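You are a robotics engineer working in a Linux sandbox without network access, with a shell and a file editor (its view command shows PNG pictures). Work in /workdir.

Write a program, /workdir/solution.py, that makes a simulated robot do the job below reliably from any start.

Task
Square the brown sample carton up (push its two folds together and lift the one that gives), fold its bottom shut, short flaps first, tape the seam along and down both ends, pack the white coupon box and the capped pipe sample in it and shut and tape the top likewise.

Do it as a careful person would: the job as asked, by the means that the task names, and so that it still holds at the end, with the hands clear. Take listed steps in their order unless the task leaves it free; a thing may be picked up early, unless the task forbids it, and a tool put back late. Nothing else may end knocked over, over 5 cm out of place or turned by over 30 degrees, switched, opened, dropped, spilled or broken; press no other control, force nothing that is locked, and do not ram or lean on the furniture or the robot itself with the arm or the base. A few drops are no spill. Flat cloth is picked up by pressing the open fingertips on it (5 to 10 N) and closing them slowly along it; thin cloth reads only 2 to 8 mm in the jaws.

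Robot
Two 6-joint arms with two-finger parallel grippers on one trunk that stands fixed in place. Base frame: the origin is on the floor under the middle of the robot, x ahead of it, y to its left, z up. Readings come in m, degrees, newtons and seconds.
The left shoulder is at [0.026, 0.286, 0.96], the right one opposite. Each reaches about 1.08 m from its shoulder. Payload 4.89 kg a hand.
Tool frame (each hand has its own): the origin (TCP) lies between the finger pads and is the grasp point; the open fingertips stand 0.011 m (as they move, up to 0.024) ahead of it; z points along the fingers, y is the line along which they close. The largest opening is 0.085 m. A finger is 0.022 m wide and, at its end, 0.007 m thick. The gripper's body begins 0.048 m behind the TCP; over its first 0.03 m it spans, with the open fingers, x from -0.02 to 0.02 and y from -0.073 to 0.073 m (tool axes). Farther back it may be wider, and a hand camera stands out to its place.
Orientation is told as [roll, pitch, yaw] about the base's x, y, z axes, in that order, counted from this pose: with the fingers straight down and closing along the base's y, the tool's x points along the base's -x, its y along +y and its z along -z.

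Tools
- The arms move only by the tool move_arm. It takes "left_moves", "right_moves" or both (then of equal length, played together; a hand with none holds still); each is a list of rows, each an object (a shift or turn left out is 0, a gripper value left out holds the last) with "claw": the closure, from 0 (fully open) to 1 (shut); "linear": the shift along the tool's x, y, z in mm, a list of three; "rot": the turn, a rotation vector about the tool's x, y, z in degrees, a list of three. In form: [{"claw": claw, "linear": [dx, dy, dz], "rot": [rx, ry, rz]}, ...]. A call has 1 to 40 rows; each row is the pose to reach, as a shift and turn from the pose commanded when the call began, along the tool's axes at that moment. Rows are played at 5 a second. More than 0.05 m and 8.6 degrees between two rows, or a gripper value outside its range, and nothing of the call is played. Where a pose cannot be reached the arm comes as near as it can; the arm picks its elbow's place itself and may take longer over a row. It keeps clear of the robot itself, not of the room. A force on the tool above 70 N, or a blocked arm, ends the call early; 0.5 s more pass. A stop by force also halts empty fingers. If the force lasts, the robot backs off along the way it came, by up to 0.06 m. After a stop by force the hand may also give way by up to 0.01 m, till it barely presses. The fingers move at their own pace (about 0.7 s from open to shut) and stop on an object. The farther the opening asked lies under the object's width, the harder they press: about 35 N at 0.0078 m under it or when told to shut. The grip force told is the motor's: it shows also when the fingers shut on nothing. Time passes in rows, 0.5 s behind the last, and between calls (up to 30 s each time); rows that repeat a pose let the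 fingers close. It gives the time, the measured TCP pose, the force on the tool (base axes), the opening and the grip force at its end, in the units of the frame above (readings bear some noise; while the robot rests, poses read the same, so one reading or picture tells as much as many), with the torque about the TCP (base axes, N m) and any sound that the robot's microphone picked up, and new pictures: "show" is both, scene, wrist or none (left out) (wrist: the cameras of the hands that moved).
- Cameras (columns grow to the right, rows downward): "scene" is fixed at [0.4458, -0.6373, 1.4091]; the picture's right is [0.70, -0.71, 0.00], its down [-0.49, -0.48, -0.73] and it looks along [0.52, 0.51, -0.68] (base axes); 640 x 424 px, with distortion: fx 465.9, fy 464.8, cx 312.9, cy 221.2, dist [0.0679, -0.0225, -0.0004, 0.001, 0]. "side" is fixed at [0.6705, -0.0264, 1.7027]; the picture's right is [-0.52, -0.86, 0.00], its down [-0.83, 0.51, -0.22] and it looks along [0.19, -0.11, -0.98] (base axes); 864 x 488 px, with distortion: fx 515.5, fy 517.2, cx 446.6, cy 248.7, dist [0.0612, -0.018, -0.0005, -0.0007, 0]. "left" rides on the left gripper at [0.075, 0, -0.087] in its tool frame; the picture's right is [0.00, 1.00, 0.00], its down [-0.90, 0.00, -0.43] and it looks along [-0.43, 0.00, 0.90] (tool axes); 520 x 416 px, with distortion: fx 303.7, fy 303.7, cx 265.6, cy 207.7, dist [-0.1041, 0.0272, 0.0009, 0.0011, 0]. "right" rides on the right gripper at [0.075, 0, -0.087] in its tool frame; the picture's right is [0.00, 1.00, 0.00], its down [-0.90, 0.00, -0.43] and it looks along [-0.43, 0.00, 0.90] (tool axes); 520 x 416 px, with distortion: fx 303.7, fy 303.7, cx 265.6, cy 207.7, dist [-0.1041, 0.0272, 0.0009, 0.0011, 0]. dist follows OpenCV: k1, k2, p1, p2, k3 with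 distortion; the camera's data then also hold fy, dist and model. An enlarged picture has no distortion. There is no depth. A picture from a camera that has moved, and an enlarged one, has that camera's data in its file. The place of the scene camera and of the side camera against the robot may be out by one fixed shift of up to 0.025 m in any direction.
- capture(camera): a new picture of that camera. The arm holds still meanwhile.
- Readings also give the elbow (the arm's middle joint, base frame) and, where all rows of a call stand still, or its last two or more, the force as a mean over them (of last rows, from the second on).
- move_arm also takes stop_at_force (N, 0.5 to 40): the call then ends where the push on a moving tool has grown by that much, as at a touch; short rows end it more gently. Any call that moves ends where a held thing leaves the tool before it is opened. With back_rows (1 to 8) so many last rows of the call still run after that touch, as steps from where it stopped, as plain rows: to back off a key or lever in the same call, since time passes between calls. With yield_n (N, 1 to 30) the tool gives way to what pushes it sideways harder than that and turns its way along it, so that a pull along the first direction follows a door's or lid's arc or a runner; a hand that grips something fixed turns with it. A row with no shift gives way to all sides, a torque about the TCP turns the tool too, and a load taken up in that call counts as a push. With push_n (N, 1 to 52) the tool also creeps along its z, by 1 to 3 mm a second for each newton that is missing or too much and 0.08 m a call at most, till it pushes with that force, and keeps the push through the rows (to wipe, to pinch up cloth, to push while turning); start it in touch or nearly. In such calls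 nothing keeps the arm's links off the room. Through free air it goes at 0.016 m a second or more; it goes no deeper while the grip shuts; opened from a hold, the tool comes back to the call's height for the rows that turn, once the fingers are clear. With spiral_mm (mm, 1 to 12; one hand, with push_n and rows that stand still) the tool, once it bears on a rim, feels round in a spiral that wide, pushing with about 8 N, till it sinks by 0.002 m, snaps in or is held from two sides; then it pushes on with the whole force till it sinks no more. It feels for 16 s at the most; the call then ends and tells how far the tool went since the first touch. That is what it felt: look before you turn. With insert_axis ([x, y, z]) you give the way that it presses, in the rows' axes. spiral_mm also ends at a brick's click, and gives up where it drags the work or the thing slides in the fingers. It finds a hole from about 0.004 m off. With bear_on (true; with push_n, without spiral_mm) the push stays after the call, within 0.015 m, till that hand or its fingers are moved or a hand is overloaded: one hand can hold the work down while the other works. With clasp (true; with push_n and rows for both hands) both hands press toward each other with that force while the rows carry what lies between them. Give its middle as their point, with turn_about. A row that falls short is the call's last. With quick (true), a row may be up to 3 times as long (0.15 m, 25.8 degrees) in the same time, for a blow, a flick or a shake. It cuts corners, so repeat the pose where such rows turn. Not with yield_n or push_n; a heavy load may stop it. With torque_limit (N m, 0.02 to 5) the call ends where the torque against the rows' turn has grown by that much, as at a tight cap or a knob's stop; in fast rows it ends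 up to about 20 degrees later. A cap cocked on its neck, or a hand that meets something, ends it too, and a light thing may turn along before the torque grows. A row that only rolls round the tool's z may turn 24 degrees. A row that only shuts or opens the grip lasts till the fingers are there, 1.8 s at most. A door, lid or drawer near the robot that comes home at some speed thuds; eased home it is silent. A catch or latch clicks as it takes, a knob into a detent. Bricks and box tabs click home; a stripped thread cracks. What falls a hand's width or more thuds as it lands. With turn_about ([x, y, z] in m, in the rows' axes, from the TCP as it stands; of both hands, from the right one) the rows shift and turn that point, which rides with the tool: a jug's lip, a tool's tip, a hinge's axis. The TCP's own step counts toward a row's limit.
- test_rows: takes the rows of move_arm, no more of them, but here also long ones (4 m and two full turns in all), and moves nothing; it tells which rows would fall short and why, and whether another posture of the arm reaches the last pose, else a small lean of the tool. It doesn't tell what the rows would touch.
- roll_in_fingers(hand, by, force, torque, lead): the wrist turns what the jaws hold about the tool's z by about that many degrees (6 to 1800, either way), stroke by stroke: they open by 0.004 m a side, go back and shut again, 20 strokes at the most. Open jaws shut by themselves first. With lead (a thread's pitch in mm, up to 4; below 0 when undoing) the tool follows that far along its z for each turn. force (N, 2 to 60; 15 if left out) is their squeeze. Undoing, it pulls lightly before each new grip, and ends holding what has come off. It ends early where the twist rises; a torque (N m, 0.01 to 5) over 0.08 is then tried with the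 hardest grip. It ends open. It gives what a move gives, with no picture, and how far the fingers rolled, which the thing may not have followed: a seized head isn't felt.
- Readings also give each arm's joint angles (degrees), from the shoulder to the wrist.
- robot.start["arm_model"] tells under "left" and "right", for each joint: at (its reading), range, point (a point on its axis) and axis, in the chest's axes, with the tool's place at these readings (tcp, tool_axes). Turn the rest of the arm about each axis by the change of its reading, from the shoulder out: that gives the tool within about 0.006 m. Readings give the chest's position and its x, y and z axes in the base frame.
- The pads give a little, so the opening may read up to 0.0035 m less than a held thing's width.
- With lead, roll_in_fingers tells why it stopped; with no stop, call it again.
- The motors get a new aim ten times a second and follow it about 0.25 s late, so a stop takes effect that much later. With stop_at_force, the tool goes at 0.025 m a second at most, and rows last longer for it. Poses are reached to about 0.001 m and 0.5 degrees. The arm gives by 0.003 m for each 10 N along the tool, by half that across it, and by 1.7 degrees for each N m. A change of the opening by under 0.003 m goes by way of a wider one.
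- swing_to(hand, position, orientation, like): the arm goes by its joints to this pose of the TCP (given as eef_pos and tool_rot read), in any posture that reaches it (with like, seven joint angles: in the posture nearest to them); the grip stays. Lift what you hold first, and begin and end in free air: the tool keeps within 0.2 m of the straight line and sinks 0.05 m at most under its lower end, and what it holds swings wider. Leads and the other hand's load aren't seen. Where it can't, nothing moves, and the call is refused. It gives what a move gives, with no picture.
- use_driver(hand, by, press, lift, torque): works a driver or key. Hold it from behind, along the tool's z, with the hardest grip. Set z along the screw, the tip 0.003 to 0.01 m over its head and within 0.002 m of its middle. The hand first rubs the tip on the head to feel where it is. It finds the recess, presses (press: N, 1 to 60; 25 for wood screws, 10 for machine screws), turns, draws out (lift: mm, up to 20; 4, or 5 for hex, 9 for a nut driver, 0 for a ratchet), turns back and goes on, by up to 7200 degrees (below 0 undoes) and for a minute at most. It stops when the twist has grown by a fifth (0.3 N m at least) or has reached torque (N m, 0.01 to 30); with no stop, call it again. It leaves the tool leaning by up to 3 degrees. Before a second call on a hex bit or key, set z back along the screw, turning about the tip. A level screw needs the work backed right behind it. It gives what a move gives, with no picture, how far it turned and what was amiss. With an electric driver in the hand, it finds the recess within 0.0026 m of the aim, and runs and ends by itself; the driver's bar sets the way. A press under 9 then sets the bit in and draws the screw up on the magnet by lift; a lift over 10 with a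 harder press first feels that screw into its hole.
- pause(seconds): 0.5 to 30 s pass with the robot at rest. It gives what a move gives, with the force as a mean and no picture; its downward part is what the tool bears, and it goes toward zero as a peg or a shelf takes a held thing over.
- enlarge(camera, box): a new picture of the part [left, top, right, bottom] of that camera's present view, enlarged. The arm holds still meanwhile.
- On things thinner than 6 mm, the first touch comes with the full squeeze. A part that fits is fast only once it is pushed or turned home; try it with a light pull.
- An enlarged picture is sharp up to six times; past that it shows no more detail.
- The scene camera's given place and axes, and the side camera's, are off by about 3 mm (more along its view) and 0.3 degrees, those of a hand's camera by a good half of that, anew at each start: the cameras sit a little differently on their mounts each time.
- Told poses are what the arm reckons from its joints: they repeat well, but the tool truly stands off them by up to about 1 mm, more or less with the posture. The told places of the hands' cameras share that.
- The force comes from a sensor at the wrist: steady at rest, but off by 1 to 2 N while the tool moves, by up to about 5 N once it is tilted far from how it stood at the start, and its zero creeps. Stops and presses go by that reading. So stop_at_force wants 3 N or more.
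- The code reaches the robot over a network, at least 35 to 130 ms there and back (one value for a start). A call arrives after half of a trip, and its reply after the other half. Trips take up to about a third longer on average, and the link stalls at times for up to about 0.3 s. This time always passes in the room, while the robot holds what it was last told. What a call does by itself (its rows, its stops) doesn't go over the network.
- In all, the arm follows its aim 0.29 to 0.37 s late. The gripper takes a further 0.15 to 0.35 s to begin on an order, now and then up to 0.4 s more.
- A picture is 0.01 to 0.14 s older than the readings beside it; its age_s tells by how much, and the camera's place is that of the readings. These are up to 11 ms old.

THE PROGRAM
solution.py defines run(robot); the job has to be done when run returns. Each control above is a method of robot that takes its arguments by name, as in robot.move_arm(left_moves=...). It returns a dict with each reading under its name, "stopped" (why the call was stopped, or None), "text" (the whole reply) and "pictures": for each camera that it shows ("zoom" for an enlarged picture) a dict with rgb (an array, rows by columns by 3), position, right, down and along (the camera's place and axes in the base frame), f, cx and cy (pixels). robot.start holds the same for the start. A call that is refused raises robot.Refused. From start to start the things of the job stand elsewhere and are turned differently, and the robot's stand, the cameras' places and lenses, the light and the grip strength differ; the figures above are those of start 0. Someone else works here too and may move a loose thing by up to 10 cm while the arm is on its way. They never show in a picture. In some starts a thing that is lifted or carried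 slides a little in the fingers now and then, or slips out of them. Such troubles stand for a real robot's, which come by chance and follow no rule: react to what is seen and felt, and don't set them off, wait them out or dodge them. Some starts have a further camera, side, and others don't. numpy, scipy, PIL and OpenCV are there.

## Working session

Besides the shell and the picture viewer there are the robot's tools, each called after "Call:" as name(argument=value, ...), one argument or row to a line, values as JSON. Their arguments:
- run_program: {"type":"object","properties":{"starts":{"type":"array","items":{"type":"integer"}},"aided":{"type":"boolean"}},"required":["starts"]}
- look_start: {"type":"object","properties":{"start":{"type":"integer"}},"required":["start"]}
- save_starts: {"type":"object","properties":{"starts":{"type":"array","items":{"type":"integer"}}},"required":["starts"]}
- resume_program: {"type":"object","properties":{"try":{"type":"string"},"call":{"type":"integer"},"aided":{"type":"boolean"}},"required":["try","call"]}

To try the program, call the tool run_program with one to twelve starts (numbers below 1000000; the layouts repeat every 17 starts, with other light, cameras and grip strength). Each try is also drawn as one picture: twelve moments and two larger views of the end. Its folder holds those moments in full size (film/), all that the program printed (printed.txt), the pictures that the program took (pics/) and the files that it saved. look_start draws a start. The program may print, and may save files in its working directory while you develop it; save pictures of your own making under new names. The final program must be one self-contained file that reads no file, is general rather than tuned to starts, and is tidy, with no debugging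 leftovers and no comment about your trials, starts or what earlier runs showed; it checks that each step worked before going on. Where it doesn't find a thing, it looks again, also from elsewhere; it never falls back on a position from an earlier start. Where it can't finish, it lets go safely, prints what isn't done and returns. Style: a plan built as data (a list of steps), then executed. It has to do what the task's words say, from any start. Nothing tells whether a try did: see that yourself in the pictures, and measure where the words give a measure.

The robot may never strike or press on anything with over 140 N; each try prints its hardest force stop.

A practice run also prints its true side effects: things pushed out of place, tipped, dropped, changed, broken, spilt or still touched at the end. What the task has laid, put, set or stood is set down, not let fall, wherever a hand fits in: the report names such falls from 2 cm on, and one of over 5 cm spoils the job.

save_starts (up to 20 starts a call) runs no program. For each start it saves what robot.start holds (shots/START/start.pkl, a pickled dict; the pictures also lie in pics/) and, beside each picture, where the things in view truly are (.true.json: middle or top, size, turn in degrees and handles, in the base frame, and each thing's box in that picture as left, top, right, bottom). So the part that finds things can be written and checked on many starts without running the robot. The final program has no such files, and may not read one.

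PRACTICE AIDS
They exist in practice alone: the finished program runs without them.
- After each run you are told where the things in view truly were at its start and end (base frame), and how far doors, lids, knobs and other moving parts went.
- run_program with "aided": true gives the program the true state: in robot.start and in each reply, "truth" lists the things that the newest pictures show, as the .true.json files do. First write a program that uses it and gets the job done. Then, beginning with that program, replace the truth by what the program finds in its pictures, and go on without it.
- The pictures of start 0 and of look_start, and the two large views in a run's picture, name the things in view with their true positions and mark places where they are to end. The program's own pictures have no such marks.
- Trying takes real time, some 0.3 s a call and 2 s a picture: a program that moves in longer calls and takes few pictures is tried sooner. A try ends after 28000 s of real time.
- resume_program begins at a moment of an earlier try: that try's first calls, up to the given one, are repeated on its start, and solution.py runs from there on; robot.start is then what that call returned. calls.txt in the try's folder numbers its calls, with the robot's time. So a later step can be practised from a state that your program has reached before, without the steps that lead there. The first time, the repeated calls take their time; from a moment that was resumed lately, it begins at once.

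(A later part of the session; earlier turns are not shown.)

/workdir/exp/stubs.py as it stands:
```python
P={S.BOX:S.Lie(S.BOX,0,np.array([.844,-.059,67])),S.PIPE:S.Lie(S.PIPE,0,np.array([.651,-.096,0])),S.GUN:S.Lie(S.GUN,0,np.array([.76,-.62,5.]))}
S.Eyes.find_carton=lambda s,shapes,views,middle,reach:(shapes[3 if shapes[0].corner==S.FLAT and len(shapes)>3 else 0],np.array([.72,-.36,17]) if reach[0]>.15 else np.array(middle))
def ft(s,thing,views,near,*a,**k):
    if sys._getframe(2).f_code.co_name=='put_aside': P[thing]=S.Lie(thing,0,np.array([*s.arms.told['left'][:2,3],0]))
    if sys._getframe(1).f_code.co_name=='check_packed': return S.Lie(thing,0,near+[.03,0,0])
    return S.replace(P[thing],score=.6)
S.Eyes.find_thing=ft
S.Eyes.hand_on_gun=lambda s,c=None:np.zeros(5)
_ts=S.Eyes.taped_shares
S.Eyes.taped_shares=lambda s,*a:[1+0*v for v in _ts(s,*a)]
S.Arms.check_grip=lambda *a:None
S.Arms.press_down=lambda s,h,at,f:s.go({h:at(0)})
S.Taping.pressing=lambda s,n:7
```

```bash
cd /workdir && sed -n 431,870p src/job.py
```

```text
    sweep(90, 170, hold=3)
    sweep(170, 60)


def fold_long_flaps(bench, end):
    """Presses the long flaps shut; they spring back to half shut."""
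    bench.outcomes = [bench.carton.folded(end, SHUT, angle) for angle in (HALF_SHUT, OPEN)]
    bring_back(bench, bench.taping_spot, 0.025)
    sweep = reach_for_flaps(bench, HALF_WIDTH, LONG_HINGE, lambda angle: 35, 0.3)
    sweep(-25, 60, stop_at_force=20, hold=2)
    sweep(60, 97, hold=3)
    sweep(97, 25)


# ---------------------------------------------------------------- the tape gun

HANDLE_WIDTH = 2 * GUN.handle_half_size[1]
# For each rest of a fallen gun: the heading at which it is tipped, and the attitude from which it settles in the next.
TIPPING = {Gun.FACE_DOWN: (-25, rot(Y, -14) @ rot(X, -102)),
           Gun.ON_ROLLER: (60, rot(Y, 1) @ rot(X, 33)),
           **{rest: (-25, rot(X, 60) @ GUN.rests[rest][:3, :3]) for rest in Gun.ON_ROLL}}


def inspect_gun(bench):
    """Looks from straight above how the gun lies; from three sides unless it plainly lies flat."""
    for _ in range(3):
        middle = apply(bench.lies[GUN].frame(), GUN.middle)
        bench.view_of(RIGHT, middle)
        lie = bench.see(GUN, RIGHT)
        if lie.rest != Gun.FLAT or lie.score < SURE_SCORE:
            views = [bench.view_of(RIGHT, apply(lie.frame(), GUN.middle), slant) for slant in (-20, 30, 0)]
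            lie = bench.eyes.find_thing(GUN, views, lie.place, 0.09)
            if lie:
                bench.lies[GUN] = lie
                return lie
        elif apart(apply(lie.frame(), GUN.middle), middle) < 0.06:
            return lie
    raise Failed("it does not show how the tape gun lies")


def lies_ready(bench, lie):
    return (lie.rest == Gun.FLAT and abs(wrap(lie.place[2])) < 50 and apart(lie.place, bench.gun_home) < 0.17
            and lie.place[1] < max(bench.gun_home[1] + 0.05, bench.taping_spot[1] - 0.25))


def lies_at_home(bench, lie):
    home = Lie(GUN, Gun.FLAT, bench.gun_home)
    return lie.rest == Gun.FLAT and np.linalg.norm(lie.outline() - home.outline(), axis=1).max() < 0.04


def right_gun(bench, lies_well=lies_at_home):
    for _ in range(7):
        if lies_well(bench, inspect_gun(bench)):
            return
        tow_gun(bench, bench.lies[GUN])
    raise Failed("the tape gun does not come to lie flat in its place")


def tow_way(bench, lie, most_turn):
    """The gun's frames as it slides to where it has room and turns there; then it tips, or if flat goes home."""
    rest, yaw = GUN.rests[lie.rest], lie.place[2]
    heading, tipped = TIPPING.get(lie.rest, (bench.gun_home[2], None))
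    x, y = WORK_X + 0.045, min(bench.gun_home[1] + 0.06, bench.carton_place[1] - 0.32)

    def frame(attitude, x=x):
        return on_table(([x, y, 0] - attitude @ GUN.middle) * [1, 1, 0]) @ GUN.resting(attitude)

    turn = wrap(heading - yaw)
    way = [frame(lie.frame()[:3, :3], apply(lie.frame(), GUN.middle)[0])]
    way += [frame(rot(Z, yaw + a) @ rest[:3, :3]) for a in np.linspace(0, np.clip(turn, -most_turn, most_turn), 9)]
    if abs(turn) <= most_turn and lie.rest == Gun.FLAT:
        way += [on_table(bench.gun_home)]
    elif abs(turn) <= most_turn:
        way += [frame(rot(Z, heading) @ blend(rest, pose(axes=tipped), t)[:3, :3]) for t in np.linspace(0.1, 1, 10)]
    return [raised(T, 0.002) for T in way]


def plan_tow(bench, lie):
    """The grip on the handle, and the hand's poses after it, that are in reach and keep clearest of all things."""
    handle = apply(lie.frame(), GUN.handle + 0.015 * X)
    handle[2] = max(handle[2] + 0.004, TABLE + 0.03)
    others, gun = bench.obstacles(but=GUN), apply(lie.frame(), GUN.hull)
    leans = (np.eye(3), rot(Y, -15), rot(X, 20), rot(Y, -30))
    options = []
    for most_turn in (120, 60, 0):
        shifts = [frame @ inverse(lie.frame()) for frame in tow_way(bench, lie, most_turn)]
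        for lean, pitch, flip in itertools.product(leans, (15, 0, -20), (0, 180)):
            grip = pose(handle, lean @ rot(Z, lie.place[2]) @ pitched(pitch) @ rot(Z, flip))
            poses = [shift @ grip for shift in shifts]
            crowded = crowding([raised(grip, 0.05), grip, *poses], others, 0.012) + crowding([grip], gun)
            options.append((len(options) + 4000 * crowded, grip, poses))
    for _, grip, poses in sorted(options, key=lambda option: option[0]):
        if bench.arms.reaches(RIGHT, [*way_down(grip, 0.12), grip, *poses]):
            return grip, poses
    raise Failed("the fallen tape gun is out of reach")


def tow_gun(bench, lie):
    """Slides the gun homeward by its handle and turns it; if it has fallen over, tips it one rest nearer to flat."""
    arms = bench.arms
    grip, poses = plan_tow(bench, lie)
    arms.go({RIGHT: way_down(grip, 0.12)}, claw=claw_for(0.07), hold=1)
    arms.go({RIGHT: grip}, stop_at_force=10)
    arms.grip([RIGHT], GUN, 2 * abs(GUN.rests[lie.rest][1, :3]) @ GUN.handle_half_size)
    stop = arms.move({RIGHT: poses}, spin=15, stop_at_force=15, hold=1)
    towed = arms.told[RIGHT] @ inverse(grip) @ lie.frame()
    bench.lies[GUN] = replace(lie, place=np.array([*towed[:2, 3], np.degrees(np.arctan2(towed[1, 0], towed[0, 0]))]))
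    arms.set_claw([RIGHT], claw_for(0.06))
    arms.move({RIGHT: arms.told[RIGHT] @ pose(-0.07 * Z)}, speed=0.05)
    if stop:
        raise Failed("towing the gun ended early: " + stop)
    bench.see_carton()


def rearing(place, borne):
    """The gun's frames from lying at a place to hanging nose down. The table bears its nose for a share of the way."""
    start = apply(on_table(place), GUN.grasp[:3, 3])
    end = np.array([WORK_X + 0.12, max(start[1] + 0.02, -0.47), 0])
    frames = []
    for t in np.linspace(0, 1, 19):
        attitude = rot(Z, place[2] - t * (90 + wrap(place[2]))) @ rot(Y, 90 * t)
        x, y, _ = start + t * (end - start) - attitude @ GUN.grasp[:3, 3]
        clearance = np.interp(t, [borne, borne + 0.3], [0, 0.04])
        frames.append(raised(on_table((x, y, 0)) @ GUN.resting(attitude), clearance))
    return frames


def take_gun(bench):
    def grasp(lie):
        if not lies_ready(bench, lie):
            raise Failed("the tape gun does not lie ready")
        return lie.frame() @ GUN.grasp

    bench.close_in(GUN, RIGHT, grasp, 0.056)
    bench.gun_grasp = GUN.grasp
    bench.arms.grip([RIGHT], GUN, HANDLE_WIDTH)
    bench.as_gripped = bench.eyes.hand_on_gun()
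    bench.arms.go({RIGHT: [frame @ GUN.grasp for frame in rearing(bench.lies[GUN].place, 0.7)]}, speed=0.12, hold=2)
    check_gun_grasp(bench)


def measure_gun_grasp(bench):
    """Notes how far the gun has slid and pivoted between the pads since it was gripped."""
    slip = bench.eyes.hand_on_gun(bench.as_gripped) - bench.as_gripped
    bench.gun_grasp = GUN.shifted_grasp(slip * [1, 0, 1, 1, 0])


def check_gun_grasp(bench):
    """Makes sure that the gun sits well enough in the fingers to tape with."""
    measure_gun_grasp(bench)
    slid = np.linalg.norm((bench.gun_grasp - GUN.grasp)[:3, 3])
    turned = np.linalg.norm(turn_between(bench.gun_grasp, GUN.grasp))
    if slid > 0.018 or turned > 8 or abs(bench.arms.opening(RIGHT) - HANDLE_WIDTH) > 0.002:
        raise Failed("the tape gun has slipped in the fingers")


def take_gun_aside(bench):
    """Lifts the roller off whichever face of the carton it is on, and brings the gun beside the carton."""
    told = bench.arms.told[RIGHT]
    x, y = told[:2, 3] - bench.carton_place[:2]
    if y > Taping.ASIDE:
        way = [pose([0.02 * np.sign(x), shift, 0.02]) @ told for shift in (0, Taping.ASIDE - 0.03 - y)]
        bench.arms.move({RIGHT: way}, speed=0.06)


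def lay_gun_down(bench):
    """Lowers the gun to its home, nose first, which levels it if it has sagged; tries flatter if the nose catches."""
    arms = bench.arms
    level = pose((bench.gun_grasp - GUN.grasp)[0, 3] * X) @ GUN.grasp
    bench.lies[GUN] = Lie(GUN, Gun.FLAT, bench.gun_home)
    for borne in (0.3, 0.15, 0):
        frames = rearing(bench.gun_home, borne)[::-1]
        way = [T @ blend(bench.gun_grasp, level, t) for T, t in zip(frames, np.linspace(0, 1, len(frames)) ** 4)]
        arms.go({RIGHT: way[0]}, speed=0.15, hold=1)
        arms.move({RIGHT: way}, stop_at_force=20, hold=1)
        if not arms.load(RIGHT) or arms.told[RIGHT][2, 3] < TABLE + 0.07:
            break
    arms.set_claw([RIGHT], claw_for(0.056))
    bench.lift_clear([RIGHT])


def check_gun(bench):
    if not lies_ready(bench, bench.see(GUN, RIGHT)):
        raise Failed("the tape gun is not back in its place")
    bench.see_carton()


class Taping:
    """One strip of tape: up the far end wall, along the seam toward the robot, and down the near end wall.

    Places are those of the gun's roller, from the middle of the shut flaps; lean tips the handle toward the robot.
    """
    WALL = HALF_LENGTH + CARD + GUN.roller_radius
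    ASIDE = -HALF_WIDTH - 0.06
    FLEX = 0.008
    UPRIGHT, TRAILING = 8, 55
    NOSE_DOWN = np.column_stack([-Z, X, -Y])

    def __init__(self, bench):
        self.bench, self.arms = bench, bench.arms
        self.top = raised(on_table(bench.carton_place), bench.carton.middle_height() + LONG_HINGE + CARD / 2)
        self.free = np.zeros(3)
        self.track = 0.0
        self.jaws = self.arms.opening(RIGHT)

    def gun(self, x, z, lean, y=0.0):
        roller = self.top @ pose([x, self.track + y, z], rot(Y, -lean) @ self.NOSE_DOWN)
        return roller @ pose(-GUN.roller - GUN.height * Z) @ self.bench.gun_grasp

    def on_face(self, point, normal, depth):
        x, z, lean = point
        return self.gun(x - depth * normal[0], z - depth * normal[2], lean)

    def on_seam(self, height):
        return self.top @ fingertips_at([-0.05, 0, height], rot(Z, -45) @ pitched(40), 0.0, 1)

    def beside_seam(self, height):
        return self.top @ fingertips_at([0.02, 0.04, height], leaning(LEFT, 50), 0.0, 1)

    def pressing(self, normal):
        return (self.arms.force(RIGHT) - self.free) @ self.top[:3, :3] @ normal

    def jaws_give(self):
        """Whether the gun's lever begins to pry the fingers apart, so that they can press no harder."""
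        return self.arms.opening(RIGHT) > self.jaws + 0.0002

    def bear_on(self, point, normal, depth, force, give):
        """Rolls to a point (x, z, lean) of a face and presses there with that force; returns the depth for it."""
        for _ in range(10):
            self.arms.go({RIGHT: self.on_face(point, normal, depth)}, speed=0.03, spin=15, hold=2)
            if self.jaws_give() and self.pressing(normal) > force / 2:
                return depth
            depth += np.clip((force - self.pressing(normal)) * give, -0.003, 0.003)
            if 0.8 * force < self.pressing(normal) < 2 * force:
                return depth
        raise Failed("the roller does not bear on the carton")

    def roll(self, points, normal, depth, force, give):
        """Rolls over a face, again harder and to either side until enough tape is heard; returns the last depth."""
        arms, heard = self.arms, self.arms.sounds.count("rip")
        for harder, rips, then_aside in ((1, 3, 0), (1.35, 2, -0.01), (1.35, 2, 0.02), (1.35, 2, -0.01)):
            for point in points:
                depth = self.bear_on(point, normal, depth, force * harder, give)
            if arms.sounds.count("rip") >= heard + rips:
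                return depth
            arms.go({RIGHT: self.on_face(points[-1], normal, depth - 0.012)}, speed=0.06)
            self.track += then_aside
            arms.go({RIGHT: [self.on_face(point, normal, depth - 0.012) for point in points[::-1]]}, speed=0.06)
        raise Failed("too little tape was heard coming off the roll")

    def hold_flaps_shut(self):
        self.arms.go({LEFT: self.on_seam(0.08)}, claw=0.0, hold=2)
        self.arms.press_down(LEFT, self.on_seam, 24)

    def up_the_far_wall(self):
        """Rolls up the far wall and round its edge; corrects the carton's place by where that wall is felt."""
        arms, wall, lean, radius = self.arms, self.WALL, self.UPRIGHT, GUN.roller_radius
        arms.go({RIGHT: self.gun(wall + 0.015, -0.047, lean, self.ASIDE)}, speed=0.12, hold=1)
        check_gun_grasp(self.bench)
        arms.go({RIGHT: self.gun(wall + 0.015, -0.047, lean)}, stop_at_force=10, hold=4)
        self.free = arms.force(RIGHT)
        depth = self.roll([(wall, z, lean) for z in np.linspace(-0.047, -0.008, 4)], X, 0.002, 6.5, 0.0009)
        self.top = self.top @ pose((self.FLEX - depth) * X)
        arms.go({RIGHT: [self.gun(wall - radius + (radius - self.FLEX) * cos(a), 0.0105 * sin(a), lean)
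                         for a in (0, 30, 60, 90)]}, speed=0.02)

    def along_the_seam(self):
        """Rolls to the near edge, and on until the roller is felt to leave it; returns that x."""
        arms, z = self.arms, GUN.roller_radius
        measure_gun_grasp(self.bench)
        depth = self.roll([(x, z, self.UPRIGHT) for x in np.linspace(0.104, 0.02, 6)], Z, 0.002, 7.0, 0.0003)
        arms.go({LEFT: [self.on_seam(0.04), pose(0.1 * Y) @ self.beside_seam(0.05)]}, speed=0.1)
        arms.go({RIGHT: self.gun(0.02, z - depth, self.UPRIGHT)})
        depth = self.roll(np.linspace((0, z, 15), (-0.097, z, self.TRAILING), 7), Z, depth, 7.0, 0.0004)
        arms.go({LEFT: [self.beside_seam(0.04), self.beside_seam(0.008)]}, speed=0.1, hold=2)
        arms.press_down(LEFT, self.beside_seam, 22)
        hardest = 0
        for x in np.arange(-0.1, -0.128, -0.003):
            arms.go({RIGHT: self.gun(x, z - depth, self.TRAILING)}, speed=0.02, hold=2)
            hardest = max(hardest, self.pressing(Z))
            if self.pressing(Z) < hardest - 4:
                break
        return x

    def down_the_near_wall(self, edge):
        """Returns the x at which the roller presses on the wall."""
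        wall, lean = edge - 0.011, self.TRAILING
        self.arms.go({RIGHT: [self.gun(wall + 0.003, 0.005, lean), self.gun(wall - 0.001, -0.002, lean)]},
                     speed=0.02, hold=4)
        self.free = self.arms.force(RIGHT)
        return wall + self.roll([(wall, z, lean) for z in np.linspace(-0.006, -0.041, 4)], -X, 0.002, 6.5, 0.0006)

    def cut(self, x):
        """Tips the gun until its blade bites through the tape."""
        for lean in range(47, 30, -2):
            self.arms.go({RIGHT: self.gun(x, np.interp(lean, [33, 45], [-0.032, -0.041]), lean)}, spin=15, hold=2)
            if tape_is_cut(self.bench):
                return
        raise Failed("the blade did not cut the tape")

    def leave(self):
        x, z = -self.WALL - 0.035, -0.04
        self.arms.go({RIGHT: self.gun(x, z, 45)}, speed=0.05)
        self.arms.go({RIGHT: [self.gun(x, z, 45, self.ASIDE), self.gun(0.11, z, 8, self.ASIDE - 0.1)]})
        self.bench.withdraw([LEFT])
        measure_gun_grasp(self.bench)


def tape_is_cut(bench):
    """Whether the last sound that the tape made was that of the blade."""
    return [sound for sound in bench.arms.sounds if sound in ("rip", "snap")][-1:] == ["snap"]


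def tape(bench, end):
    bench.outcomes = [bench.carton.folded(end, SHUT, angle) for angle in (SHUT, HALF_SHUT)]
    right_gun(bench, lies_ready)
    bring_back(bench, bench.taping_spot, 0.025)
    take_gun(bench)
    strip = Taping(bench)
    strip.hold_flaps_shut()
    strip.up_the_far_wall()
    edge = strip.along_the_seam()
    strip.cut(strip.down_the_near_wall(edge))
    strip.leave()
    lay_gun_down(bench)


# Where a hand looks at the tape from: x, y and z from the middle of the seam, then its yaw and pitch.
TAPE_LOOKOUTS = [(-0.15, 0.03, 0.09, 0, 15), (0.13, 0.05, 0.07, -150, -10),
                 (0.15, 0.09, 0.045, -135, -10), (-0.19, 0.08, 0.05, -20, 30)]


def check_tape(bench, end):
    """Makes sure that the flaps stay shut and that cut tape shows along the seam and down both ends."""
    check_shape(bench)
    if not tape_is_cut(bench):
        raise Failed("the tape is not cut off")
    top = raised(on_table(bench.carton_place), bench.carton.middle_height() + LONG_HINGE)
    views = bench.eyes.views(HANDS)
    hand = LEFT if bench.carton_place[1] > 0 else RIGHT
    side, overlook = SIDE[hand], bench.arms.told[hand]
    for x, y, z, yaw, pitch in TAPE_LOOKOUTS:
        bench.arms.move({hand: top @ pose([x, y * side, z], rot(Z, yaw * side) @ pitched(pitch))}, hold=2)
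        views += bench.eyes.views([hand])
        bench.arms.go({hand: overlook})
        if min(bench.eyes.taped_shares(bench.carton, bench.carton_place, end, views)) > 0.8:
            return
    raise Failed("the tape does not show all along the seam and down both ends")


# ---------------------------------------------------------------- the plan

ATTEMPTS = 12
Step = namedtuple("Step", "name do check")


def shutting(end):
    return [Step(f"fold the {end}'s short flaps", partial(fold_short_flaps, end=end), check_shape),
            Step(f"turn the {end} seam toward the robot", turn_lengthwise, check_shape),
            Step(f"fold the {end}'s long flaps", partial(fold_long_flaps, end=end), check_shape),
            Step(f"tape the {end}", partial(tape, end=end), partial(check_tape, end=end)),
            Step(f"leave the tape gun in its place after the {end}", right_gun, check_gun)]


PLAN = [Step("find the things", survey, check_survey),
        Step("make room", make_room, check_room),
        Step("slide the flat carton between the hands", slide_blank, check_blank),
        Step("push the folds together", push_folds, check_opened),
        Step("set the carton square and stand it bottom up", stand_up, check_shape),
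        *shutting(BOTTOM),
        Step("tip the carton on its end", tip_over, check_shape),
        Step("tip the carton upright", tip_over, check_shape),
        Step("turn the carton crosswise", turn_crosswise, check_shape),
        *[Step(f"pack the {sample.name}", partial(pack, sample=sample), partial(check_packed, sample=sample))
          for sample in SAMPLES],
        *shutting(TOP)]


def let_go(bench):
    """Sets down what the hands hold and takes them clear."""
    arms = bench.arms
    if arms.load(RIGHT) is GUN:
        take_gun_aside(bench)
    if arms.load(LEFT) in SAMPLES:
        bench.lift_clear([LEFT])
        put = pose([*bench.lies[arms.load(LEFT)].place[:2], TABLE + 0.025], arms.told[LEFT][:3, :3])
        arms.move({LEFT: raised(put, 0.24)}, hold=1)
        arms.move({LEFT: put}, stop_at_force=5)
    to_open = [hand for hand in HANDS if arms.load(hand) is not GUN and arms.opening(hand) < 0.06]
    if to_open:
        arms.set_claw(to_open, claw_for(0.06))
    if not arms.load(RIGHT) and all(arms.told[hand][2, 3] < CLEAR_HEIGHT for hand in HANDS):
        arms.move(for_both(lambda h: pose(SIDE[h] * 0.02 * Y) @ arms.told[h]), stop_at_force=15)
    bench.lift_clear(HANDS)
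    bench.withdraw([LEFT])
    if arms.load(RIGHT) is GUN:
        lay_gun_down(bench)
    bench.withdraw([RIGHT])


def succeeds(action, bench, name):
    try:
        action(bench)
    except (Failed, bench.arms.robot.Refused) as problem:
        print(f"Trouble at '{name}': {problem}")
        return False
    return True


def carry_out(step, bench):
    """Repeats a step until its check passes or the carton is lost; tells whether it has passed."""
    for _ in range(ATTEMPTS):
        if not succeeds(step.do, bench, step.name) and not any(succeeds(let_go, bench, "let go") for _ in range(3)):
            return False
        if succeeds(step.check, bench, step.name):
            return True
        if bench.carton_place is None:
            break
    return False


def run(robot):
    bench = Bench(robot)
    for k, step in enumerate(PLAN):
        if not carry_out(step, bench):
            succeeds(let_go, bench, "let go")
            print("Not done: " + "; ".join(left.name for left in PLAN[k:]) + ".")
            return
    print("The carton is packed, shut and taped.")
```

```bash
cd /workdir && cat exp/debug.py exp/drops.py mk.sh; python3 mock.py 2>&1 | tail -5
```

```text
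import pickle,traceback,time
NAMES={'coupon box':'white coupon box','pipe sample':'capped pipe sample','tape gun':'red tape gun'}
_locate=locate; SCORES=[]
def locate(*a,**k):
    r=_locate(*a,**k); SCORES.append(round(float(r[0]),2)); return r
_Eyes=Eyes
class Eyes(_Eyes):
    k=0
    def views(s,hands):
        s.last=v=_Eyes.views(s,hands); s.k+=1
        pics={}
        for h,w in zip(hands,v):
            p=dict(w.picture); p['rgb']=cv2.imencode('.png',p['rgb'])[1]; p['opening']=s.arms.opening(h); p['tool']=s.arms.measured(h); pics[h]=p; w.k=s.k
        s.rec=dict(pics=pics,truth=dict(s.robot.truth),step=s.robot.step,call=s.robot.n,tools={h:s.arms.measured(h) for h in HANDS}); s.save()
        return v
    def save(s,**k):
        s.rec.update(k); pickle.dump(s.rec,open('look%03d.pkl'%s.k,'wb'))
    def find_carton(s,shapes,views,middle,reach):
        R=s.robot; t0=time.time(); SCORES.clear()
        found=_Eyes.find_carton(s,shapes,views,middle,reach)
        if found is None: R.p('  look%d carton NONE'%s.k,SCORES); return None
        shape,place=found
        s.save(kind='carton',shapes=[(c.attitude,c.corner,c.bottom,c.top) for c in shapes],guess=middle,place=place,best=list(shapes).index(shape),views=[v.k for v in views])
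        t=R.truth.get('brown sample carton')
        front=apply(raised(on_table(place),shape.middle_height()),shape.panels()[0].mean(axis=0))
        R.p('  look%d carton'%s.k,place,SCORES,shape.corner,shape.bottom,shape.top,'err',t and (np.round((front-t['centre'])*1000,1),t['yaw'],t['tilt']),'%.1fs'%(time.time()-t0))
        return found
    def find_thing(s,thing,views,*a,**k):
        R=s.robot; t0=time.time(); SCORES.clear()
        lie=_Eyes.find_thing(s,thing,views,*a,**k); s.save(kind=thing.name,place=lie and lie.place,rest=lie and lie.rest,args=a,views=[v.k for v in views])
        t=R.truth.get(NAMES[thing.name]); e=t and (t['centre'],t['yaw'],t['tilt'])
        if t and lie: e=np.round((apply(lie.frame(),GUN.middle if thing is GUN else np.zeros(3))-t['centre'])*1000,1),t['yaw'],t['tilt']
        R.p('  look%d'%s.k,thing.name,lie and (lie.rest,lie.place),SCORES,'err',e,'%.1fs'%(time.time()-t0))
        return lie
    def hand_on_gun(s,cal=None):
        x=_Eyes.hand_on_gun(s,cal); s.save(kind='held'); t=s.robot.truth.get('red tape gun'); e=None; d=x*0 if cal is None else x-cal
        if t:
            G=GUN.shifted_grasp(d*[1,0,1,1,0])@inverse(s.arms.measured(RIGHT)); h,c=apply(G,t['handles'][0]),apply(G,t['centre']); e=np.round([h[0]*1000,(h+(c-h)*2.52)[2]*1000-29])
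        s.robot.p('  look%d grasp'%s.k,'cal' if cal is None else d[[0,2,3]].round(),'e',e); return x
    def taped_shares(s,carton,place,end,views):
        r=_Eyes.taped_shares(s,carton,place,end,views); s.save(kind='tape',shape=(carton.attitude,carton.corner,carton.bottom,carton.top),place=place,end=end,views=[v.k for v in views])
        s.robot.p('  look%d tape'%s.k,np.round(r,2)); return r
import base64,io
class _P(pickle.Pickler):
    def persistent_id(s,o):
        if o is BOX or o is PIPE or o is GUN: return o.name
        if isinstance(o,Carton): return ('c',o.attitude.tolist(),o.corner,o.bottom,o.top)
        if isinstance(o,Lie): return ('l',o.thing.name,o.rest,list(map(float,o.place)))
class _U(pickle.Unpickler):
    def persistent_load(s,i):
        T={t.name:t for t in(BOX,PIPE,GUN)}
        if not isinstance(i,tuple): return T[i]
        return Carton(np.array(i[1]),*i[2:]) if i[0]=='c' else Lie(T[i[1]],i[2],np.array(i[3]))
RESUME=None; LAST=99; PRELUDE=None; BEFORE=None
_print=print
def run(robot):
    global print,BENCH
    R=Dbg(robot); print=lambda *a:(R.p('!!',*a),_print(str(a)[:110])); BENCH=bench=Bench(R); first=0; R.step='start'
    if RESUME:
        first,R.n,state=_U(io.BytesIO(base64.b64decode(RESUME))).load()
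        if 'places' in state: state['lies']={t:Lie(t,0,p) for t,p in state.pop('places').items()}
        bench.__dict__.update(state); bench.arms.holding={h:GUN for h in HANDS if robot.start[h+'_gripper_force']>15 and robot.start[h+'_opening']>0.002}
    try:
        if PRELUDE: first=PRELUDE(bench,R)
        for k,step in enumerate(PLAN):
            if not first<=k<=LAST: continue
            R.step=step.name; R.p('==',k,step.name,'@%d'%R.n)
            _P(open('state%02d.pkl'%k,'wb')).dump((k,R.n,{a:b for a,b in bench.__dict__.items() if a not in('arms','eyes')}))
            if BEFORE: BEFORE(bench,R,k)
            if not carry_out(step,bench): succeeds(let_go,bench,'let go'); print('FAILED',step.name); return
    except Exception as e:
        R.p('CRASH',traceback.format_exc()[-900:]); print('CRASH'); return
    print('DONE')
TRIALS=5; LAST=9
def gun_truth(R):
    R.capture(camera='scene'); t=R.truth.get('red tape gun'); c=R.truth.get('brown sample carton')
    return t and (t['centre'],t['yaw'],t['tilt'],t['handles'][0][2]),'C',c['centre'][:2],c['yaw']
_tow=tow_gun
def tow_gun(bench,lie):
    R=bench.arms.robot; R.p('>> tow',lie.rest,lie.place,*gun_truth(R)); _tow(bench,lie)
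def BEFORE(bench,R,k):
    if k!=8: return
    rng=np.random.default_rng(int(abs(bench.gun_home[1])*1e6)+1); arms=bench.arms
    for trial in range(TRIALS):
        def drop(bench):
            right_gun(bench,lies_ready); bring_back(bench, bench.taping_spot, 0.025)
            take_gun(bench); s=Taping(bench); A=arms.told[RIGHT]; kind=(1,2,0,1,3)[trial%5]; u=rng.random()
            far=s.gun(s.WALL+.015,-.047,8,s.ASIDE)
            if kind==0: T=[rearing(bench.gun_home,0.3)[int(13+u*5.9)]@GUN.grasp]
            if kind==1: T=[blend(A,far,u)]
            if kind==2: T=[blend(s.gun(0.0,-.04,23,s.ASIDE-.06),s.gun(.11,-.04,8,s.ASIDE-.1),u)]
            if kind==3: T=[far,blend(far,s.gun(s.WALL+.015,-.047,8),u*.6)]
            if kind<3: T[-1]=T[-1]@pose(axes=rot(Y,rng.uniform(-12,12)))
            arms.go({RIGHT:T},speed=0.12,hold=1); arms.set_claw([RIGHT],0.6); arms.move({RIGHT:raised(arms.told[RIGHT],.05)@pose(-.04*Z)},hold=6)
            R.p('>>>> DROP',trial,kind,round(u,2))
        succeeds(drop,bench,'drop'); succeeds(let_go,bench,'let go'); succeeds(lambda b:b.see_carton(),bench,'see')
        R.p('>> fell',*gun_truth(R)); R.snap('fell%d'%trial,cams=('scene',))
        if bench.carton_place is None: return
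        for n in range(4):
            ok=succeeds(lambda b:right_gun(b,lies_ready),bench,'right')
            if ok: break
            succeeds(let_go,bench,'let go'); succeeds(lambda b:b.see_carton(),bench,'see')
        bench.see_carton(); R.p('>> result',ok,*gun_truth(R))
        if not ok: raise RuntimeError('not recovered')
#!/bin/bash
cd /workdir; cat src/core.py src/things.py src/vision.py src/eyes.py src/job.py src/dbg.py "$@" > solution.py; python3 -m py_compile solution.py

!! CRASH
  reach right ['stand_up', 'go', 'move'] [ 0.5803 -0.2576  0.7921] 0.016
('CRASH',)
mock calls 98
```

```bash
cd /workdir && python3 mock.py 2>&1 | tail -30; cat mock.py
```

```text
CRASH Traceback (most recent call last):
  File "/workdir/solution.py", line 1656, in run
    if BEFORE: BEFORE(bench,R,k)
               ~~~~~~^^^^^^^^^^^
  File "/workdir/solution.py", line 1684, in BEFORE
    R.p('>> fell',*gun_truth(R)); R.snap('fell%d'%trial,cams=('scene',))
                   ~~~~~~~~~^^^
  File "/workdir/solution.py", line 1664, in gun_truth
    return t and (t['centre'],t['yaw'],t['tilt'],t['handles'][0][2]),'C',c['centre'][:2],c['yaw']
                                                                         ~^^^^^^^^^^
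TypeError: 'NoneType' object is not subscriptable

!! CRASH
  reach right ['stand_up', 'go', 'move'] [ 0.5803 -0.2576  0.7921] 0.016
('CRASH',)
mock calls 98
# smoke test: runs solution.py against a kinematic mock with stub eyes
import sys,os,pickle,numpy as np,importlib.util
sys.path.insert(0,'/workdir'); import kin
os.makedirs('/tmp/mock',exist_ok=True); os.chdir('/tmp/mock')
spec=importlib.util.spec_from_file_location('sol','/workdir/solution.py'); S=importlib.util.module_from_spec(spec); sys.modules['sol']=S; spec.loader.exec_module(S)
from scipy.spatial.transform import Rotation as Ro
class Robot:
    class Refused(Exception): pass
    def __init__(s):
        s.start=kin.S; s.q={h:kin.q0(h) for h in S.HANDS}; s.T={h:kin.fk(h,s.q[h]) for h in S.HANDS}; s.o={h:.085 for h in S.HANDS}; s.n=0; s.rows=0
    def poses(s,h,rows): return [s.T[h]@S.pose(np.array(r['linear'])/1000,Ro.from_rotvec(np.radians(r['rot'])).as_matrix()) for r in rows]
    def reply(s,text=''):
        r=dict(text=text,stopped=None,pictures=kin.S['pictures'])
        for h in S.HANDS: r.update({h+'_eef_pos':s.T[h][:3,3].tolist(),h+'_tool_rot':Ro.from_matrix(s.T[h][:3,:3]@S.FINGERS_DOWN).as_euler('xyz',degrees=True),h+'_wrist_force':[0,0,0],h+'_moment':[0,0,0],h+'_opening':s.o[h],h+'_gripper_force':0})
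        return r
    def move_arm(s,**k):
        s.n+=1
        for h in S.HANDS:
            rows=k.get(h+'_moves')
            if not rows: continue
            assert len(rows)<=40; A=s.T[h]; w=0
            for T in s.poses(h,rows):
                assert np.linalg.norm((T-A)[:3,3])<=.05 and np.linalg.norm(S.turn_between(A,T))<=8.6; A=T
                q,e,_=kin.ik(h,T,s.q[h]); w=max(w,e)
                if e<.003: s.q[h]=q
            if w>.003: print('  reach',h,[f.name for f in __import__("traceback").extract_stack()[-5:-2]],T[:3,3],round(w,3))
            s.T[h]=T
            if 'claw' in rows[-1]: s.o[h]=max(.022,.085*(1-rows[-1]['claw']))
        return s.reply('heard: rip snap')
    def test_rows(s,**k):
        (n,rows),=k.items(); h=n[:-6]; q=s.q[h]
        for T in s.poses(h,rows):
            q,e,_=kin.ik(h,T,q)
            if e>.002: return dict(text='fall short')
        return dict(text='ok')
    def capture(s,camera): return dict(pictures=kin.S['pictures'])
    def enlarge(s,**k): return dict(pictures=dict(zoom=kin.S["pictures"]["left"]))
    def pause(s,**k): return s.reply()
exec(open('/workdir/exp/stubs.py').read())
r=Robot(); S.run(r); print('mock calls',r.n); os.system('grep -A12 CRASH log.txt')
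```

Call:
run_program(
  starts=[31,33,20,21],
  aided=true,
)

```text
start 31: the program ran to its end; ended at 965 s after 491 calls; force stops 0; side effects: none; picture: runs/056_start31/film.png
truly, at the start (base frame, m): brown sample carton middle [0.815, 0.071, 0.742], turned -84.0 degrees; white coupon box middle [0.946, 0.244, 0.756], turned 60.0 degrees; brown sample carton inside top [0.771, 0.067, 0.818], turned -84.0 degrees; capped pipe sample middle [0.801, 0.246, 0.762], turned 120.0 degrees; brown sample carton back bottom flap middle [0.741, -0.087, 0.751], turned to 0.0 degrees (shut 90.0, open 0.0); brown sample carton right bottom flap middle [0.749, -0.121, 0.744], turned to -0.0 degrees (shut 90.0, open 0.0); brown sample carton front bottom flap middle [0.727, 0.063, 0.742], turned to 0.0 degrees (shut 90.0, open 0.0); brown sample carton left bottom flap middle [0.727, 0.098, 0.748], turned to 0.0 degrees (shut 90.0, open 0.0); brown sample carton back wall middle [0.83, -0.078, 0.751], turned to 178.0 degrees (shut 90.0, open 0.0); brown sample carton left wall middle [0.812, 0.106, 0.748], turned to 2.0 degrees (shut 90.0, open 0.0); red tape gun middle [0.824, -0.308, 0.769], turned 11.0 degrees
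truly, at the end (base frame, m): brown sample carton middle [0.726, 0.038, 0.866], turned -180.0 degrees; white coupon box middle [0.805, 0.305, 0.756], turned 0.0 degrees; brown sample carton inside top [0.727, -0.039, 0.911], turned -180.0 degrees; capped pipe sample middle [0.684, 0.305, 0.762], turned 130.0 degrees; brown sample carton back bottom flap middle [0.723, -0.086, 0.941], turned to 51.9 degrees (shut 90.0, open 0.0); brown sample carton right bottom flap middle [0.651, -0.041, 0.913], turned to 90.3 degrees (shut 90.0, open 0.0); brown sample carton front bottom flap middle [0.726, 0.009, 0.943], turned to 47.6 degrees (shut 90.0, open 0.0); brown sample carton back wall middle [0.723, -0.116, 0.866], turned to 91.7 degrees (shut 90.0, open 0.0); brown sample carton right wall middle [0.613, -0.04, 0.866], turned to 88.3 degrees (shut 90.0, open 0.0); brown sample carton left bottom flap middle [0.798, -0.038, 0.911], turned to 94.1 degrees (shut 90.0, open 0.0); brown sample carton left wall middle [0.836, -0.039, 0.866], turned to 88.3 degrees (shut 90.0, open 0.0); brown sample carton right top flap middle [0.613, -0.04, 0.782], turned to 0.0 degrees (shut 90.0, open 0.0); brown sample carton back top flap middle [0.723, -0.114, 0.778], turned to 2.5 degrees (shut 90.0, open 0.0); brown sample carton front top flap middle [0.726, 0.037, 0.778], turned to 1.3 degrees (shut 90.0, open 0.0); brown sample carton left top flap middle [0.836, -0.039, 0.782], turned to 1.3 degrees (shut 90.0, open 0.0)
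truly, parts that move: brown sample carton back bottom flap turns from 90 (shut) to 0 (open) degrees: 0 at the start, 0 to 90.4 on the way, 51.9 at the end; brown sample carton right bottom flap turns from 90 (shut) to 0 (open) degrees: -0 at the start, -0.6 to 166.6 on the way, 90.3 at the end; brown sample carton front bottom flap turns from 90 (shut) to 0 (open) degrees: 0 at the start, 0 to 90.5 on the way, 47.6 at the end; brown sample carton left bottom flap turns from 90 (shut) to 0 (open) degrees: 0 at the start, -2.2 to 172 on the way, 94.1 at the end; brown sample carton back wall turns from 90 (shut) to 0 (open) degrees: 178 at the start, 45 to 178 on the way, 91.7 at the end; brown sample carton left wall turns from 90 (shut) to 0 (open) degrees: 2 at the start, 2 to 135 on the way, 88.3 at the end; brown sample carton left top flap turns from 90 (shut) to 0 (open) degrees: 0 at the start, 0 to 2.7 on the way, 1.3 at the end; brown sample carton front top flap turns from 90 (shut) to 0 (open) degrees: 0 at the start, -0.2 to 2.2 on the way, 1.3 at the end
("Trouble at 'right': a move ended early: stopped in row 1 (right hand): the force on the tool changed by as m
("Trouble at 'right': a move ended early: stopped in row 1 (right hand): the force on the tool changed by as m
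("Trouble at 'right': a move ended early: stopped in row 3 (right hand): the force on the tool changed by as m
("Trouble at 'right': a move ended early: stopped in row 3 (right hand): the force on the tool changed by as m
("Trouble at 'right': a move ended early: stopped in row 3 (right hand): the force on the tool changed by as m
("Trouble at 'right': a move ended early: stopped in row 3 (right hand): the force on the tool changed by as m
('CRASH',)

start 33: the program ran to its end; ended at 2669 s after 773 calls; force stops 0; side effects: none; picture: runs/056_start33/film.png
truly, at the start (base frame, m): brown sample carton middle [0.762, 0.065, 0.742], turned -68.0 degrees; white coupon box middle [0.812, 0.238, 0.756], turned 10.0 degrees; brown sample carton inside top [0.721, 0.049, 0.818], turned -68.0 degrees; capped pipe sample middle [0.707, 0.239, 0.762], turned -34.0 degrees; brown sample carton back bottom flap middle [0.735, -0.107, 0.751], turned to 0.0 degrees (shut 90.0, open 0.0); brown sample carton front bottom flap middle [0.68, 0.032, 0.742], turned to 0.0 degrees (shut 90.0, open 0.0); brown sample carton left bottom flap middle [0.67, 0.067, 0.748], turned to 0.0 degrees (shut 90.0, open 0.0); brown sample carton back wall middle [0.818, -0.074, 0.751], turned to 178.0 degrees (shut 90.0, open 0.0); brown sample carton left wall middle [0.749, 0.098, 0.748], turned to 2.0 degrees (shut 90.0, open 0.0); brown sample carton left top flap middle [0.828, 0.129, 0.748], turned to 0.0 degrees (shut 90.0, open 0.0)
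truly, at the end (base frame, m): brown sample carton middle [0.707, 0.03, 0.866], turned 171.0 degrees; white coupon box middle [0.812, 0.238, 0.756], turned 10.0 degrees; brown sample carton inside top [0.696, -0.046, 0.911], turned 171.0 degrees; capped pipe sample middle [0.707, 0.239, 0.762], turned -34.0 degrees; brown sample carton back bottom flap middle [0.682, -0.092, 0.942], turned to 50.2 degrees (shut 90.0, open 0.0); brown sample carton front bottom flap middle [0.703, 0.003, 0.943], turned to 47.3 degrees (shut 90.0, open 0.0); brown sample carton back wall middle [0.678, -0.121, 0.866], turned to 92.6 degrees (shut 90.0, open 0.0); brown sample carton right bottom flap middle [0.619, -0.036, 0.912], turned to 92.2 degrees (shut 90.0, open 0.0); brown sample carton left bottom flap middle [0.766, -0.055, 0.913], turned to 90.9 degrees (shut 90.0, open 0.0); brown sample carton right wall middle [0.582, -0.028, 0.866], turned to 87.4 degrees (shut 90.0, open 0.0); brown sample carton left wall middle [0.803, -0.062, 0.866], turned to 87.4 degrees (shut 90.0, open 0.0); brown sample carton back top flap middle [0.678, -0.119, 0.778], turned to 2.1 degrees (shut 90.0, open 0.0); brown sample carton front top flap middle [0.707, 0.03, 0.778], turned to -0.0 degrees (shut 90.0, open 0.0); brown sample carton right top flap middle [0.582, -0.028, 0.782], turned to -0.4 degrees (shut 90.0, open 0.0); brown sample carton left top flap middle [0.802, -0.062, 0.782], turned to 1.4 degrees (shut 90.0, open 0.0)
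truly, parts that move: brown sample carton back bottom flap turns from 90 (shut) to 0 (open) degrees: 0 at the start, 0 to 90.4 on the way, 50.2 at the end; brown sample carton front bottom flap turns from 90 (shut) to 0 (open) degrees: 0 at the start, -0.9 to 90.3 on the way, 47.3 at the end; brown sample carton left bottom flap turns from 90 (shut) to 0 (open) degrees: 0 at the start, -3.5 to 167.6 on the way, 90.9 at the end; brown sample carton back wall turns from 90 (shut) to 0 (open) degrees: 178 at the start, 45 to 178 on the way, 92.6 at the end; brown sample carton left wall turns from 90 (shut) to 0 (open) degrees: 2 at the start, 2 to 135 on the way, 87.4 at the end; brown sample carton left top flap turns from 90 (shut) to 0 (open) degrees: 0 at the start, 0 to 1.4 on the way, 1.4 at the end; brown sample carton front top flap turns from 90 (shut) to 0 (open) degrees: 0 at the start, -1.1 to 3.1 on the way, -0 at the end; brown sample carton back top flap turns from 90 (shut) to 0 (open) degrees: 0 at the start, 0 to 11.7 on the way, 2.1 at the end
("Trouble at 'right': a move ended early: stopped in row 1 (right hand): the force on the tool changed by as m
("Trouble at 'right': it does not show how the tape gun lies",)
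("Trouble at 'right': it does not show how the tape gun lies",)
("Trouble at 'right': it does not show how the tape gun lies",)
("Trouble at 'right': it does not show how the tape gun lies",)
('CRASH',)

start 20: the program ran to its end; ended at 2839 s after 798 calls; force stops 0; side effects: none; picture: runs/056_start20/film.png
truly, at the start (base frame, m): brown sample carton middle [0.701, -0.291, 0.742], turned -73.0 degrees; white coupon box middle [0.844, -0.059, 0.756], turned 67.0 degrees; brown sample carton inside top [0.658, -0.304, 0.818], turned -73.0 degrees; capped pipe sample middle [0.651, -0.096, 0.762], turned -170.0 degrees; brown sample carton back bottom flap middle [0.66, -0.461, 0.751], turned to 0.0 degrees (shut 90.0, open 0.0); brown sample carton right bottom flap middle [0.674, -0.493, 0.744], turned to -0.0 degrees (shut 90.0, open 0.0); brown sample carton back wall middle [0.745, -0.434, 0.751], turned to 178.0 degrees (shut 90.0, open 0.0); brown sample carton right wall middle [0.755, -0.468, 0.744], turned to 2.0 degrees (shut 90.0, open 0.0); brown sample carton front bottom flap middle [0.616, -0.317, 0.742], turned to 0.0 degrees (shut 90.0, open 0.0); brown sample carton left bottom flap middle [0.609, -0.283, 0.748], turned to 0.0 degrees (shut 90.0, open 0.0); brown sample carton back top flap middle [0.83, -0.408, 0.751], turned to 0.0 degrees (shut 90.0, open 0.0); brown sample carton right top flap middle [0.836, -0.443, 0.744], turned to -0.0 degrees (shut 90.0, open 0.0); brown sample carton left wall middle [0.69, -0.258, 0.748], turned to 2.0 degrees (shut 90.0, open 0.0); brown sample carton front top flap middle [0.785, -0.265, 0.742], turned to 0.0 degrees (shut 90.0, open 0.0); brown sample carton left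 top flap middle [0.771, -0.233, 0.748], turned to 0.0 degrees (shut 90.0, open 0.0); red tape gun middle [0.817, -0.669, 0.769], turned 16.0 degrees
truly, at the end (base frame, m): brown sample carton middle [0.722, 0.039, 0.866], turned 180.0 degrees; white coupon box middle [0.681, 0.196, 0.756], turned 0.0 degrees; brown sample carton inside top [0.722, -0.038, 0.911], turned 180.0 degrees; capped pipe sample middle [0.805, 0.196, 0.762], turned -160.0 degrees; brown sample carton front bottom flap middle [0.722, 0.011, 0.943], turned to 47.9 degrees (shut 90.0, open 0.0); brown sample carton back bottom flap middle [0.715, -0.086, 0.943], turned to 47.9 degrees (shut 90.0, open 0.0); brown sample carton right bottom flap middle [0.645, -0.039, 0.913], turned to 90.4 degrees (shut 90.0, open 0.0); brown sample carton back wall middle [0.715, -0.115, 0.866], turned to 92.6 degrees (shut 90.0, open 0.0); brown sample carton left bottom flap middle [0.792, -0.037, 0.911], turned to 92.9 degrees (shut 90.0, open 0.0); brown sample carton right wall middle [0.607, -0.037, 0.866], turned to 87.4 degrees (shut 90.0, open 0.0); brown sample carton left wall middle [0.83, -0.039, 0.866], turned to 87.4 degrees (shut 90.0, open 0.0); brown sample carton front top flap middle [0.722, 0.038, 0.778], turned to 1.5 degrees (shut 90.0, open 0.0); brown sample carton back top flap middle [0.715, -0.114, 0.778], turned to 0.4 degrees (shut 90.0, open 0.0); brown sample carton right top flap middle [0.607, -0.037, 0.782], turned to -0.1 degrees (shut 90.0, open 0.0)
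truly, parts that move: brown sample carton back bottom flap turns from 90 (shut) to 0 (open) degrees: 0 at the start, 0 to 90.4 on the way, 47.9 at the end; brown sample carton right bottom flap turns from 90 (shut) to 0 (open) degrees: -0 at the start, -0.6 to 166.6 on the way, 90.4 at the end; brown sample carton back wall turns from 90 (shut) to 0 (open) degrees: 178 at the start, 45 to 178 on the way, 92.6 at the end; brown sample carton right wall turns from 90 (shut) to 0 (open) degrees: 2 at the start, 2 to 135 on the way, 87.4 at the end; brown sample carton front bottom flap turns from 90 (shut) to 0 (open) degrees: 0 at the start, -0.5 to 90.4 on the way, 47.9 at the end; brown sample carton left bottom flap turns from 90 (shut) to 0 (open) degrees: 0 at the start, -2.9 to 171.4 on the way, 92.9 at the end; brown sample carton back top flap turns from 90 (shut) to 0 (open) degrees: 0 at the start, 0 to 2.1 on the way, 0.4 at the end; brown sample carton right top flap turns from 90 (shut) to 0 (open) degrees: -0 at the start, -0.1 to -0 on the way, -0.1 at the end
("Trouble at 'slide the flat carton between the hands': the flat carton is not on the work spot",)
("Trouble at 'drop': a move ended early: stopped in row 20 (right hand): the held thing left the tool; the com
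("Trouble at 'right': it does not show how the tape gun lies",)
("Trouble at 'right': it does not show how the tape gun lies",)
("Trouble at 'right': it does not show how the tape gun lies",)
("Trouble at 'right': it does not show how the tape gun lies",)
('CRASH',)

start 21: the program ran to its end; ended at 2914 s after 832 calls; force stops 0; side effects: tape gun on the floor; picture: runs/056_start21/film.png
truly, at the start (base frame, m): brown sample carton middle [0.857, -0.057, 0.742], turned -83.0 degrees; white coupon box middle [0.998, 0.248, 0.756], turned -28.0 degrees; brown sample carton inside top [0.813, -0.062, 0.818], turned -83.0 degrees; capped pipe sample middle [0.815, 0.23, 0.762], turned -21.0 degrees; brown sample carton back bottom flap middle [0.787, -0.216, 0.751], turned to 0.0 degrees (shut 90.0, open 0.0); brown sample carton front bottom flap middle [0.769, -0.067, 0.742], turned to 0.0 degrees (shut 90.0, open 0.0); brown sample carton left bottom flap middle [0.768, -0.032, 0.748], turned to 0.0 degrees (shut 90.0, open 0.0); brown sample carton back wall middle [0.875, -0.205, 0.751], turned to 178.0 degrees (shut 90.0, open 0.0); red tape gun middle [0.844, -0.395, 0.769], turned -12.0 degrees; brown sample carton left wall middle [0.853, -0.022, 0.748], turned to 2.0 degrees (shut 90.0, open 0.0)
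truly, at the end (base frame, m): brown sample carton middle [0.729, 0.031, 0.866], turned 179.0 degrees; white coupon box middle [0.685, 0.203, 0.756], turned 1.0 degrees; brown sample carton inside top [0.728, -0.046, 0.911], turned 179.0 degrees; capped pipe sample middle [0.815, 0.23, 0.762], turned -21.0 degrees; brown sample carton back bottom flap middle [0.721, -0.094, 0.942], turned to 48.7 degrees (shut 90.0, open 0.0); brown sample carton front bottom flap middle [0.729, 0.002, 0.942], turned to 48.7 degrees (shut 90.0, open 0.0); brown sample carton right bottom flap middle [0.651, -0.047, 0.911], turned to 93.7 degrees (shut 90.0, open 0.0); brown sample carton back wall middle [0.721, -0.123, 0.866], turned to 92.6 degrees (shut 90.0, open 0.0); brown sample carton right wall middle [0.613, -0.045, 0.866], turned to 87.4 degrees (shut 90.0, open 0.0); brown sample carton left bottom flap middle [0.799, -0.045, 0.913], turned to 90.0 degrees (shut 90.0, open 0.0); brown sample carton left wall middle [0.837, -0.047, 0.866], turned to 87.4 degrees (shut 90.0, open 0.0); brown sample carton back top flap middle [0.721, -0.123, 0.778], turned to 0.4 degrees (shut 90.0, open 0.0); brown sample carton front top flap middle [0.729, 0.03, 0.778], turned to 1.1 degrees (shut 90.0, open 0.0); brown sample carton right top flap middle [0.613, -0.045, 0.782], turned to -0.0 degrees (shut 90.0, open 0.0)
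truly, parts that move: brown sample carton back bottom flap turns from 90 (shut) to 0 (open) degrees: 0 at the start, 0 to 90.4 on the way, 48.7 at the end; brown sample carton front bottom flap turns from 90 (shut) to 0 (open) degrees: 0 at the start, -0.6 to 90.3 on the way, 48.7 at the end; brown sample carton left bottom flap turns from 90 (shut) to 0 (open) degrees: 0 at the start, -2.3 to 166.1 on the way, 90 at the end; brown sample carton back wall turns from 90 (shut) to 0 (open) degrees: 178 at the start, 45 to 178 on the way, 92.6 at the end; brown sample carton left wall turns from 90 (shut) to 0 (open) degrees: 2 at the start, 2 to 135 on the way, 87.4 at the end; brown sample carton right bottom flap turns from 90 (shut) to 0 (open) degrees: -0 at the start, -0.6 to 172 on the way, 93.7 at the end; brown sample carton left top flap turns from 90 (shut) to 0 (open) degrees: 0 at the start, 0 to 0 on the way, 0 at the end; brown sample carton front top flap turns from 90 (shut) to 0 (open) degrees: 0 at the start, 0 to 2.5 on the way, 1.1 at the end
("Trouble at 'right': towing the gun ended early: the pose is out of reach",)
("Trouble at 'right': towing the gun ended early: the pose is out of reach",)
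("Trouble at 'right': it does not show how the tape gun lies",)
("Trouble at 'right': it does not show how the tape gun lies",)
("Trouble at 'right': it does not show how the tape gun lies",)
("Trouble at 'right': it does not show how the tape gun lies",)
('CRASH',)
```

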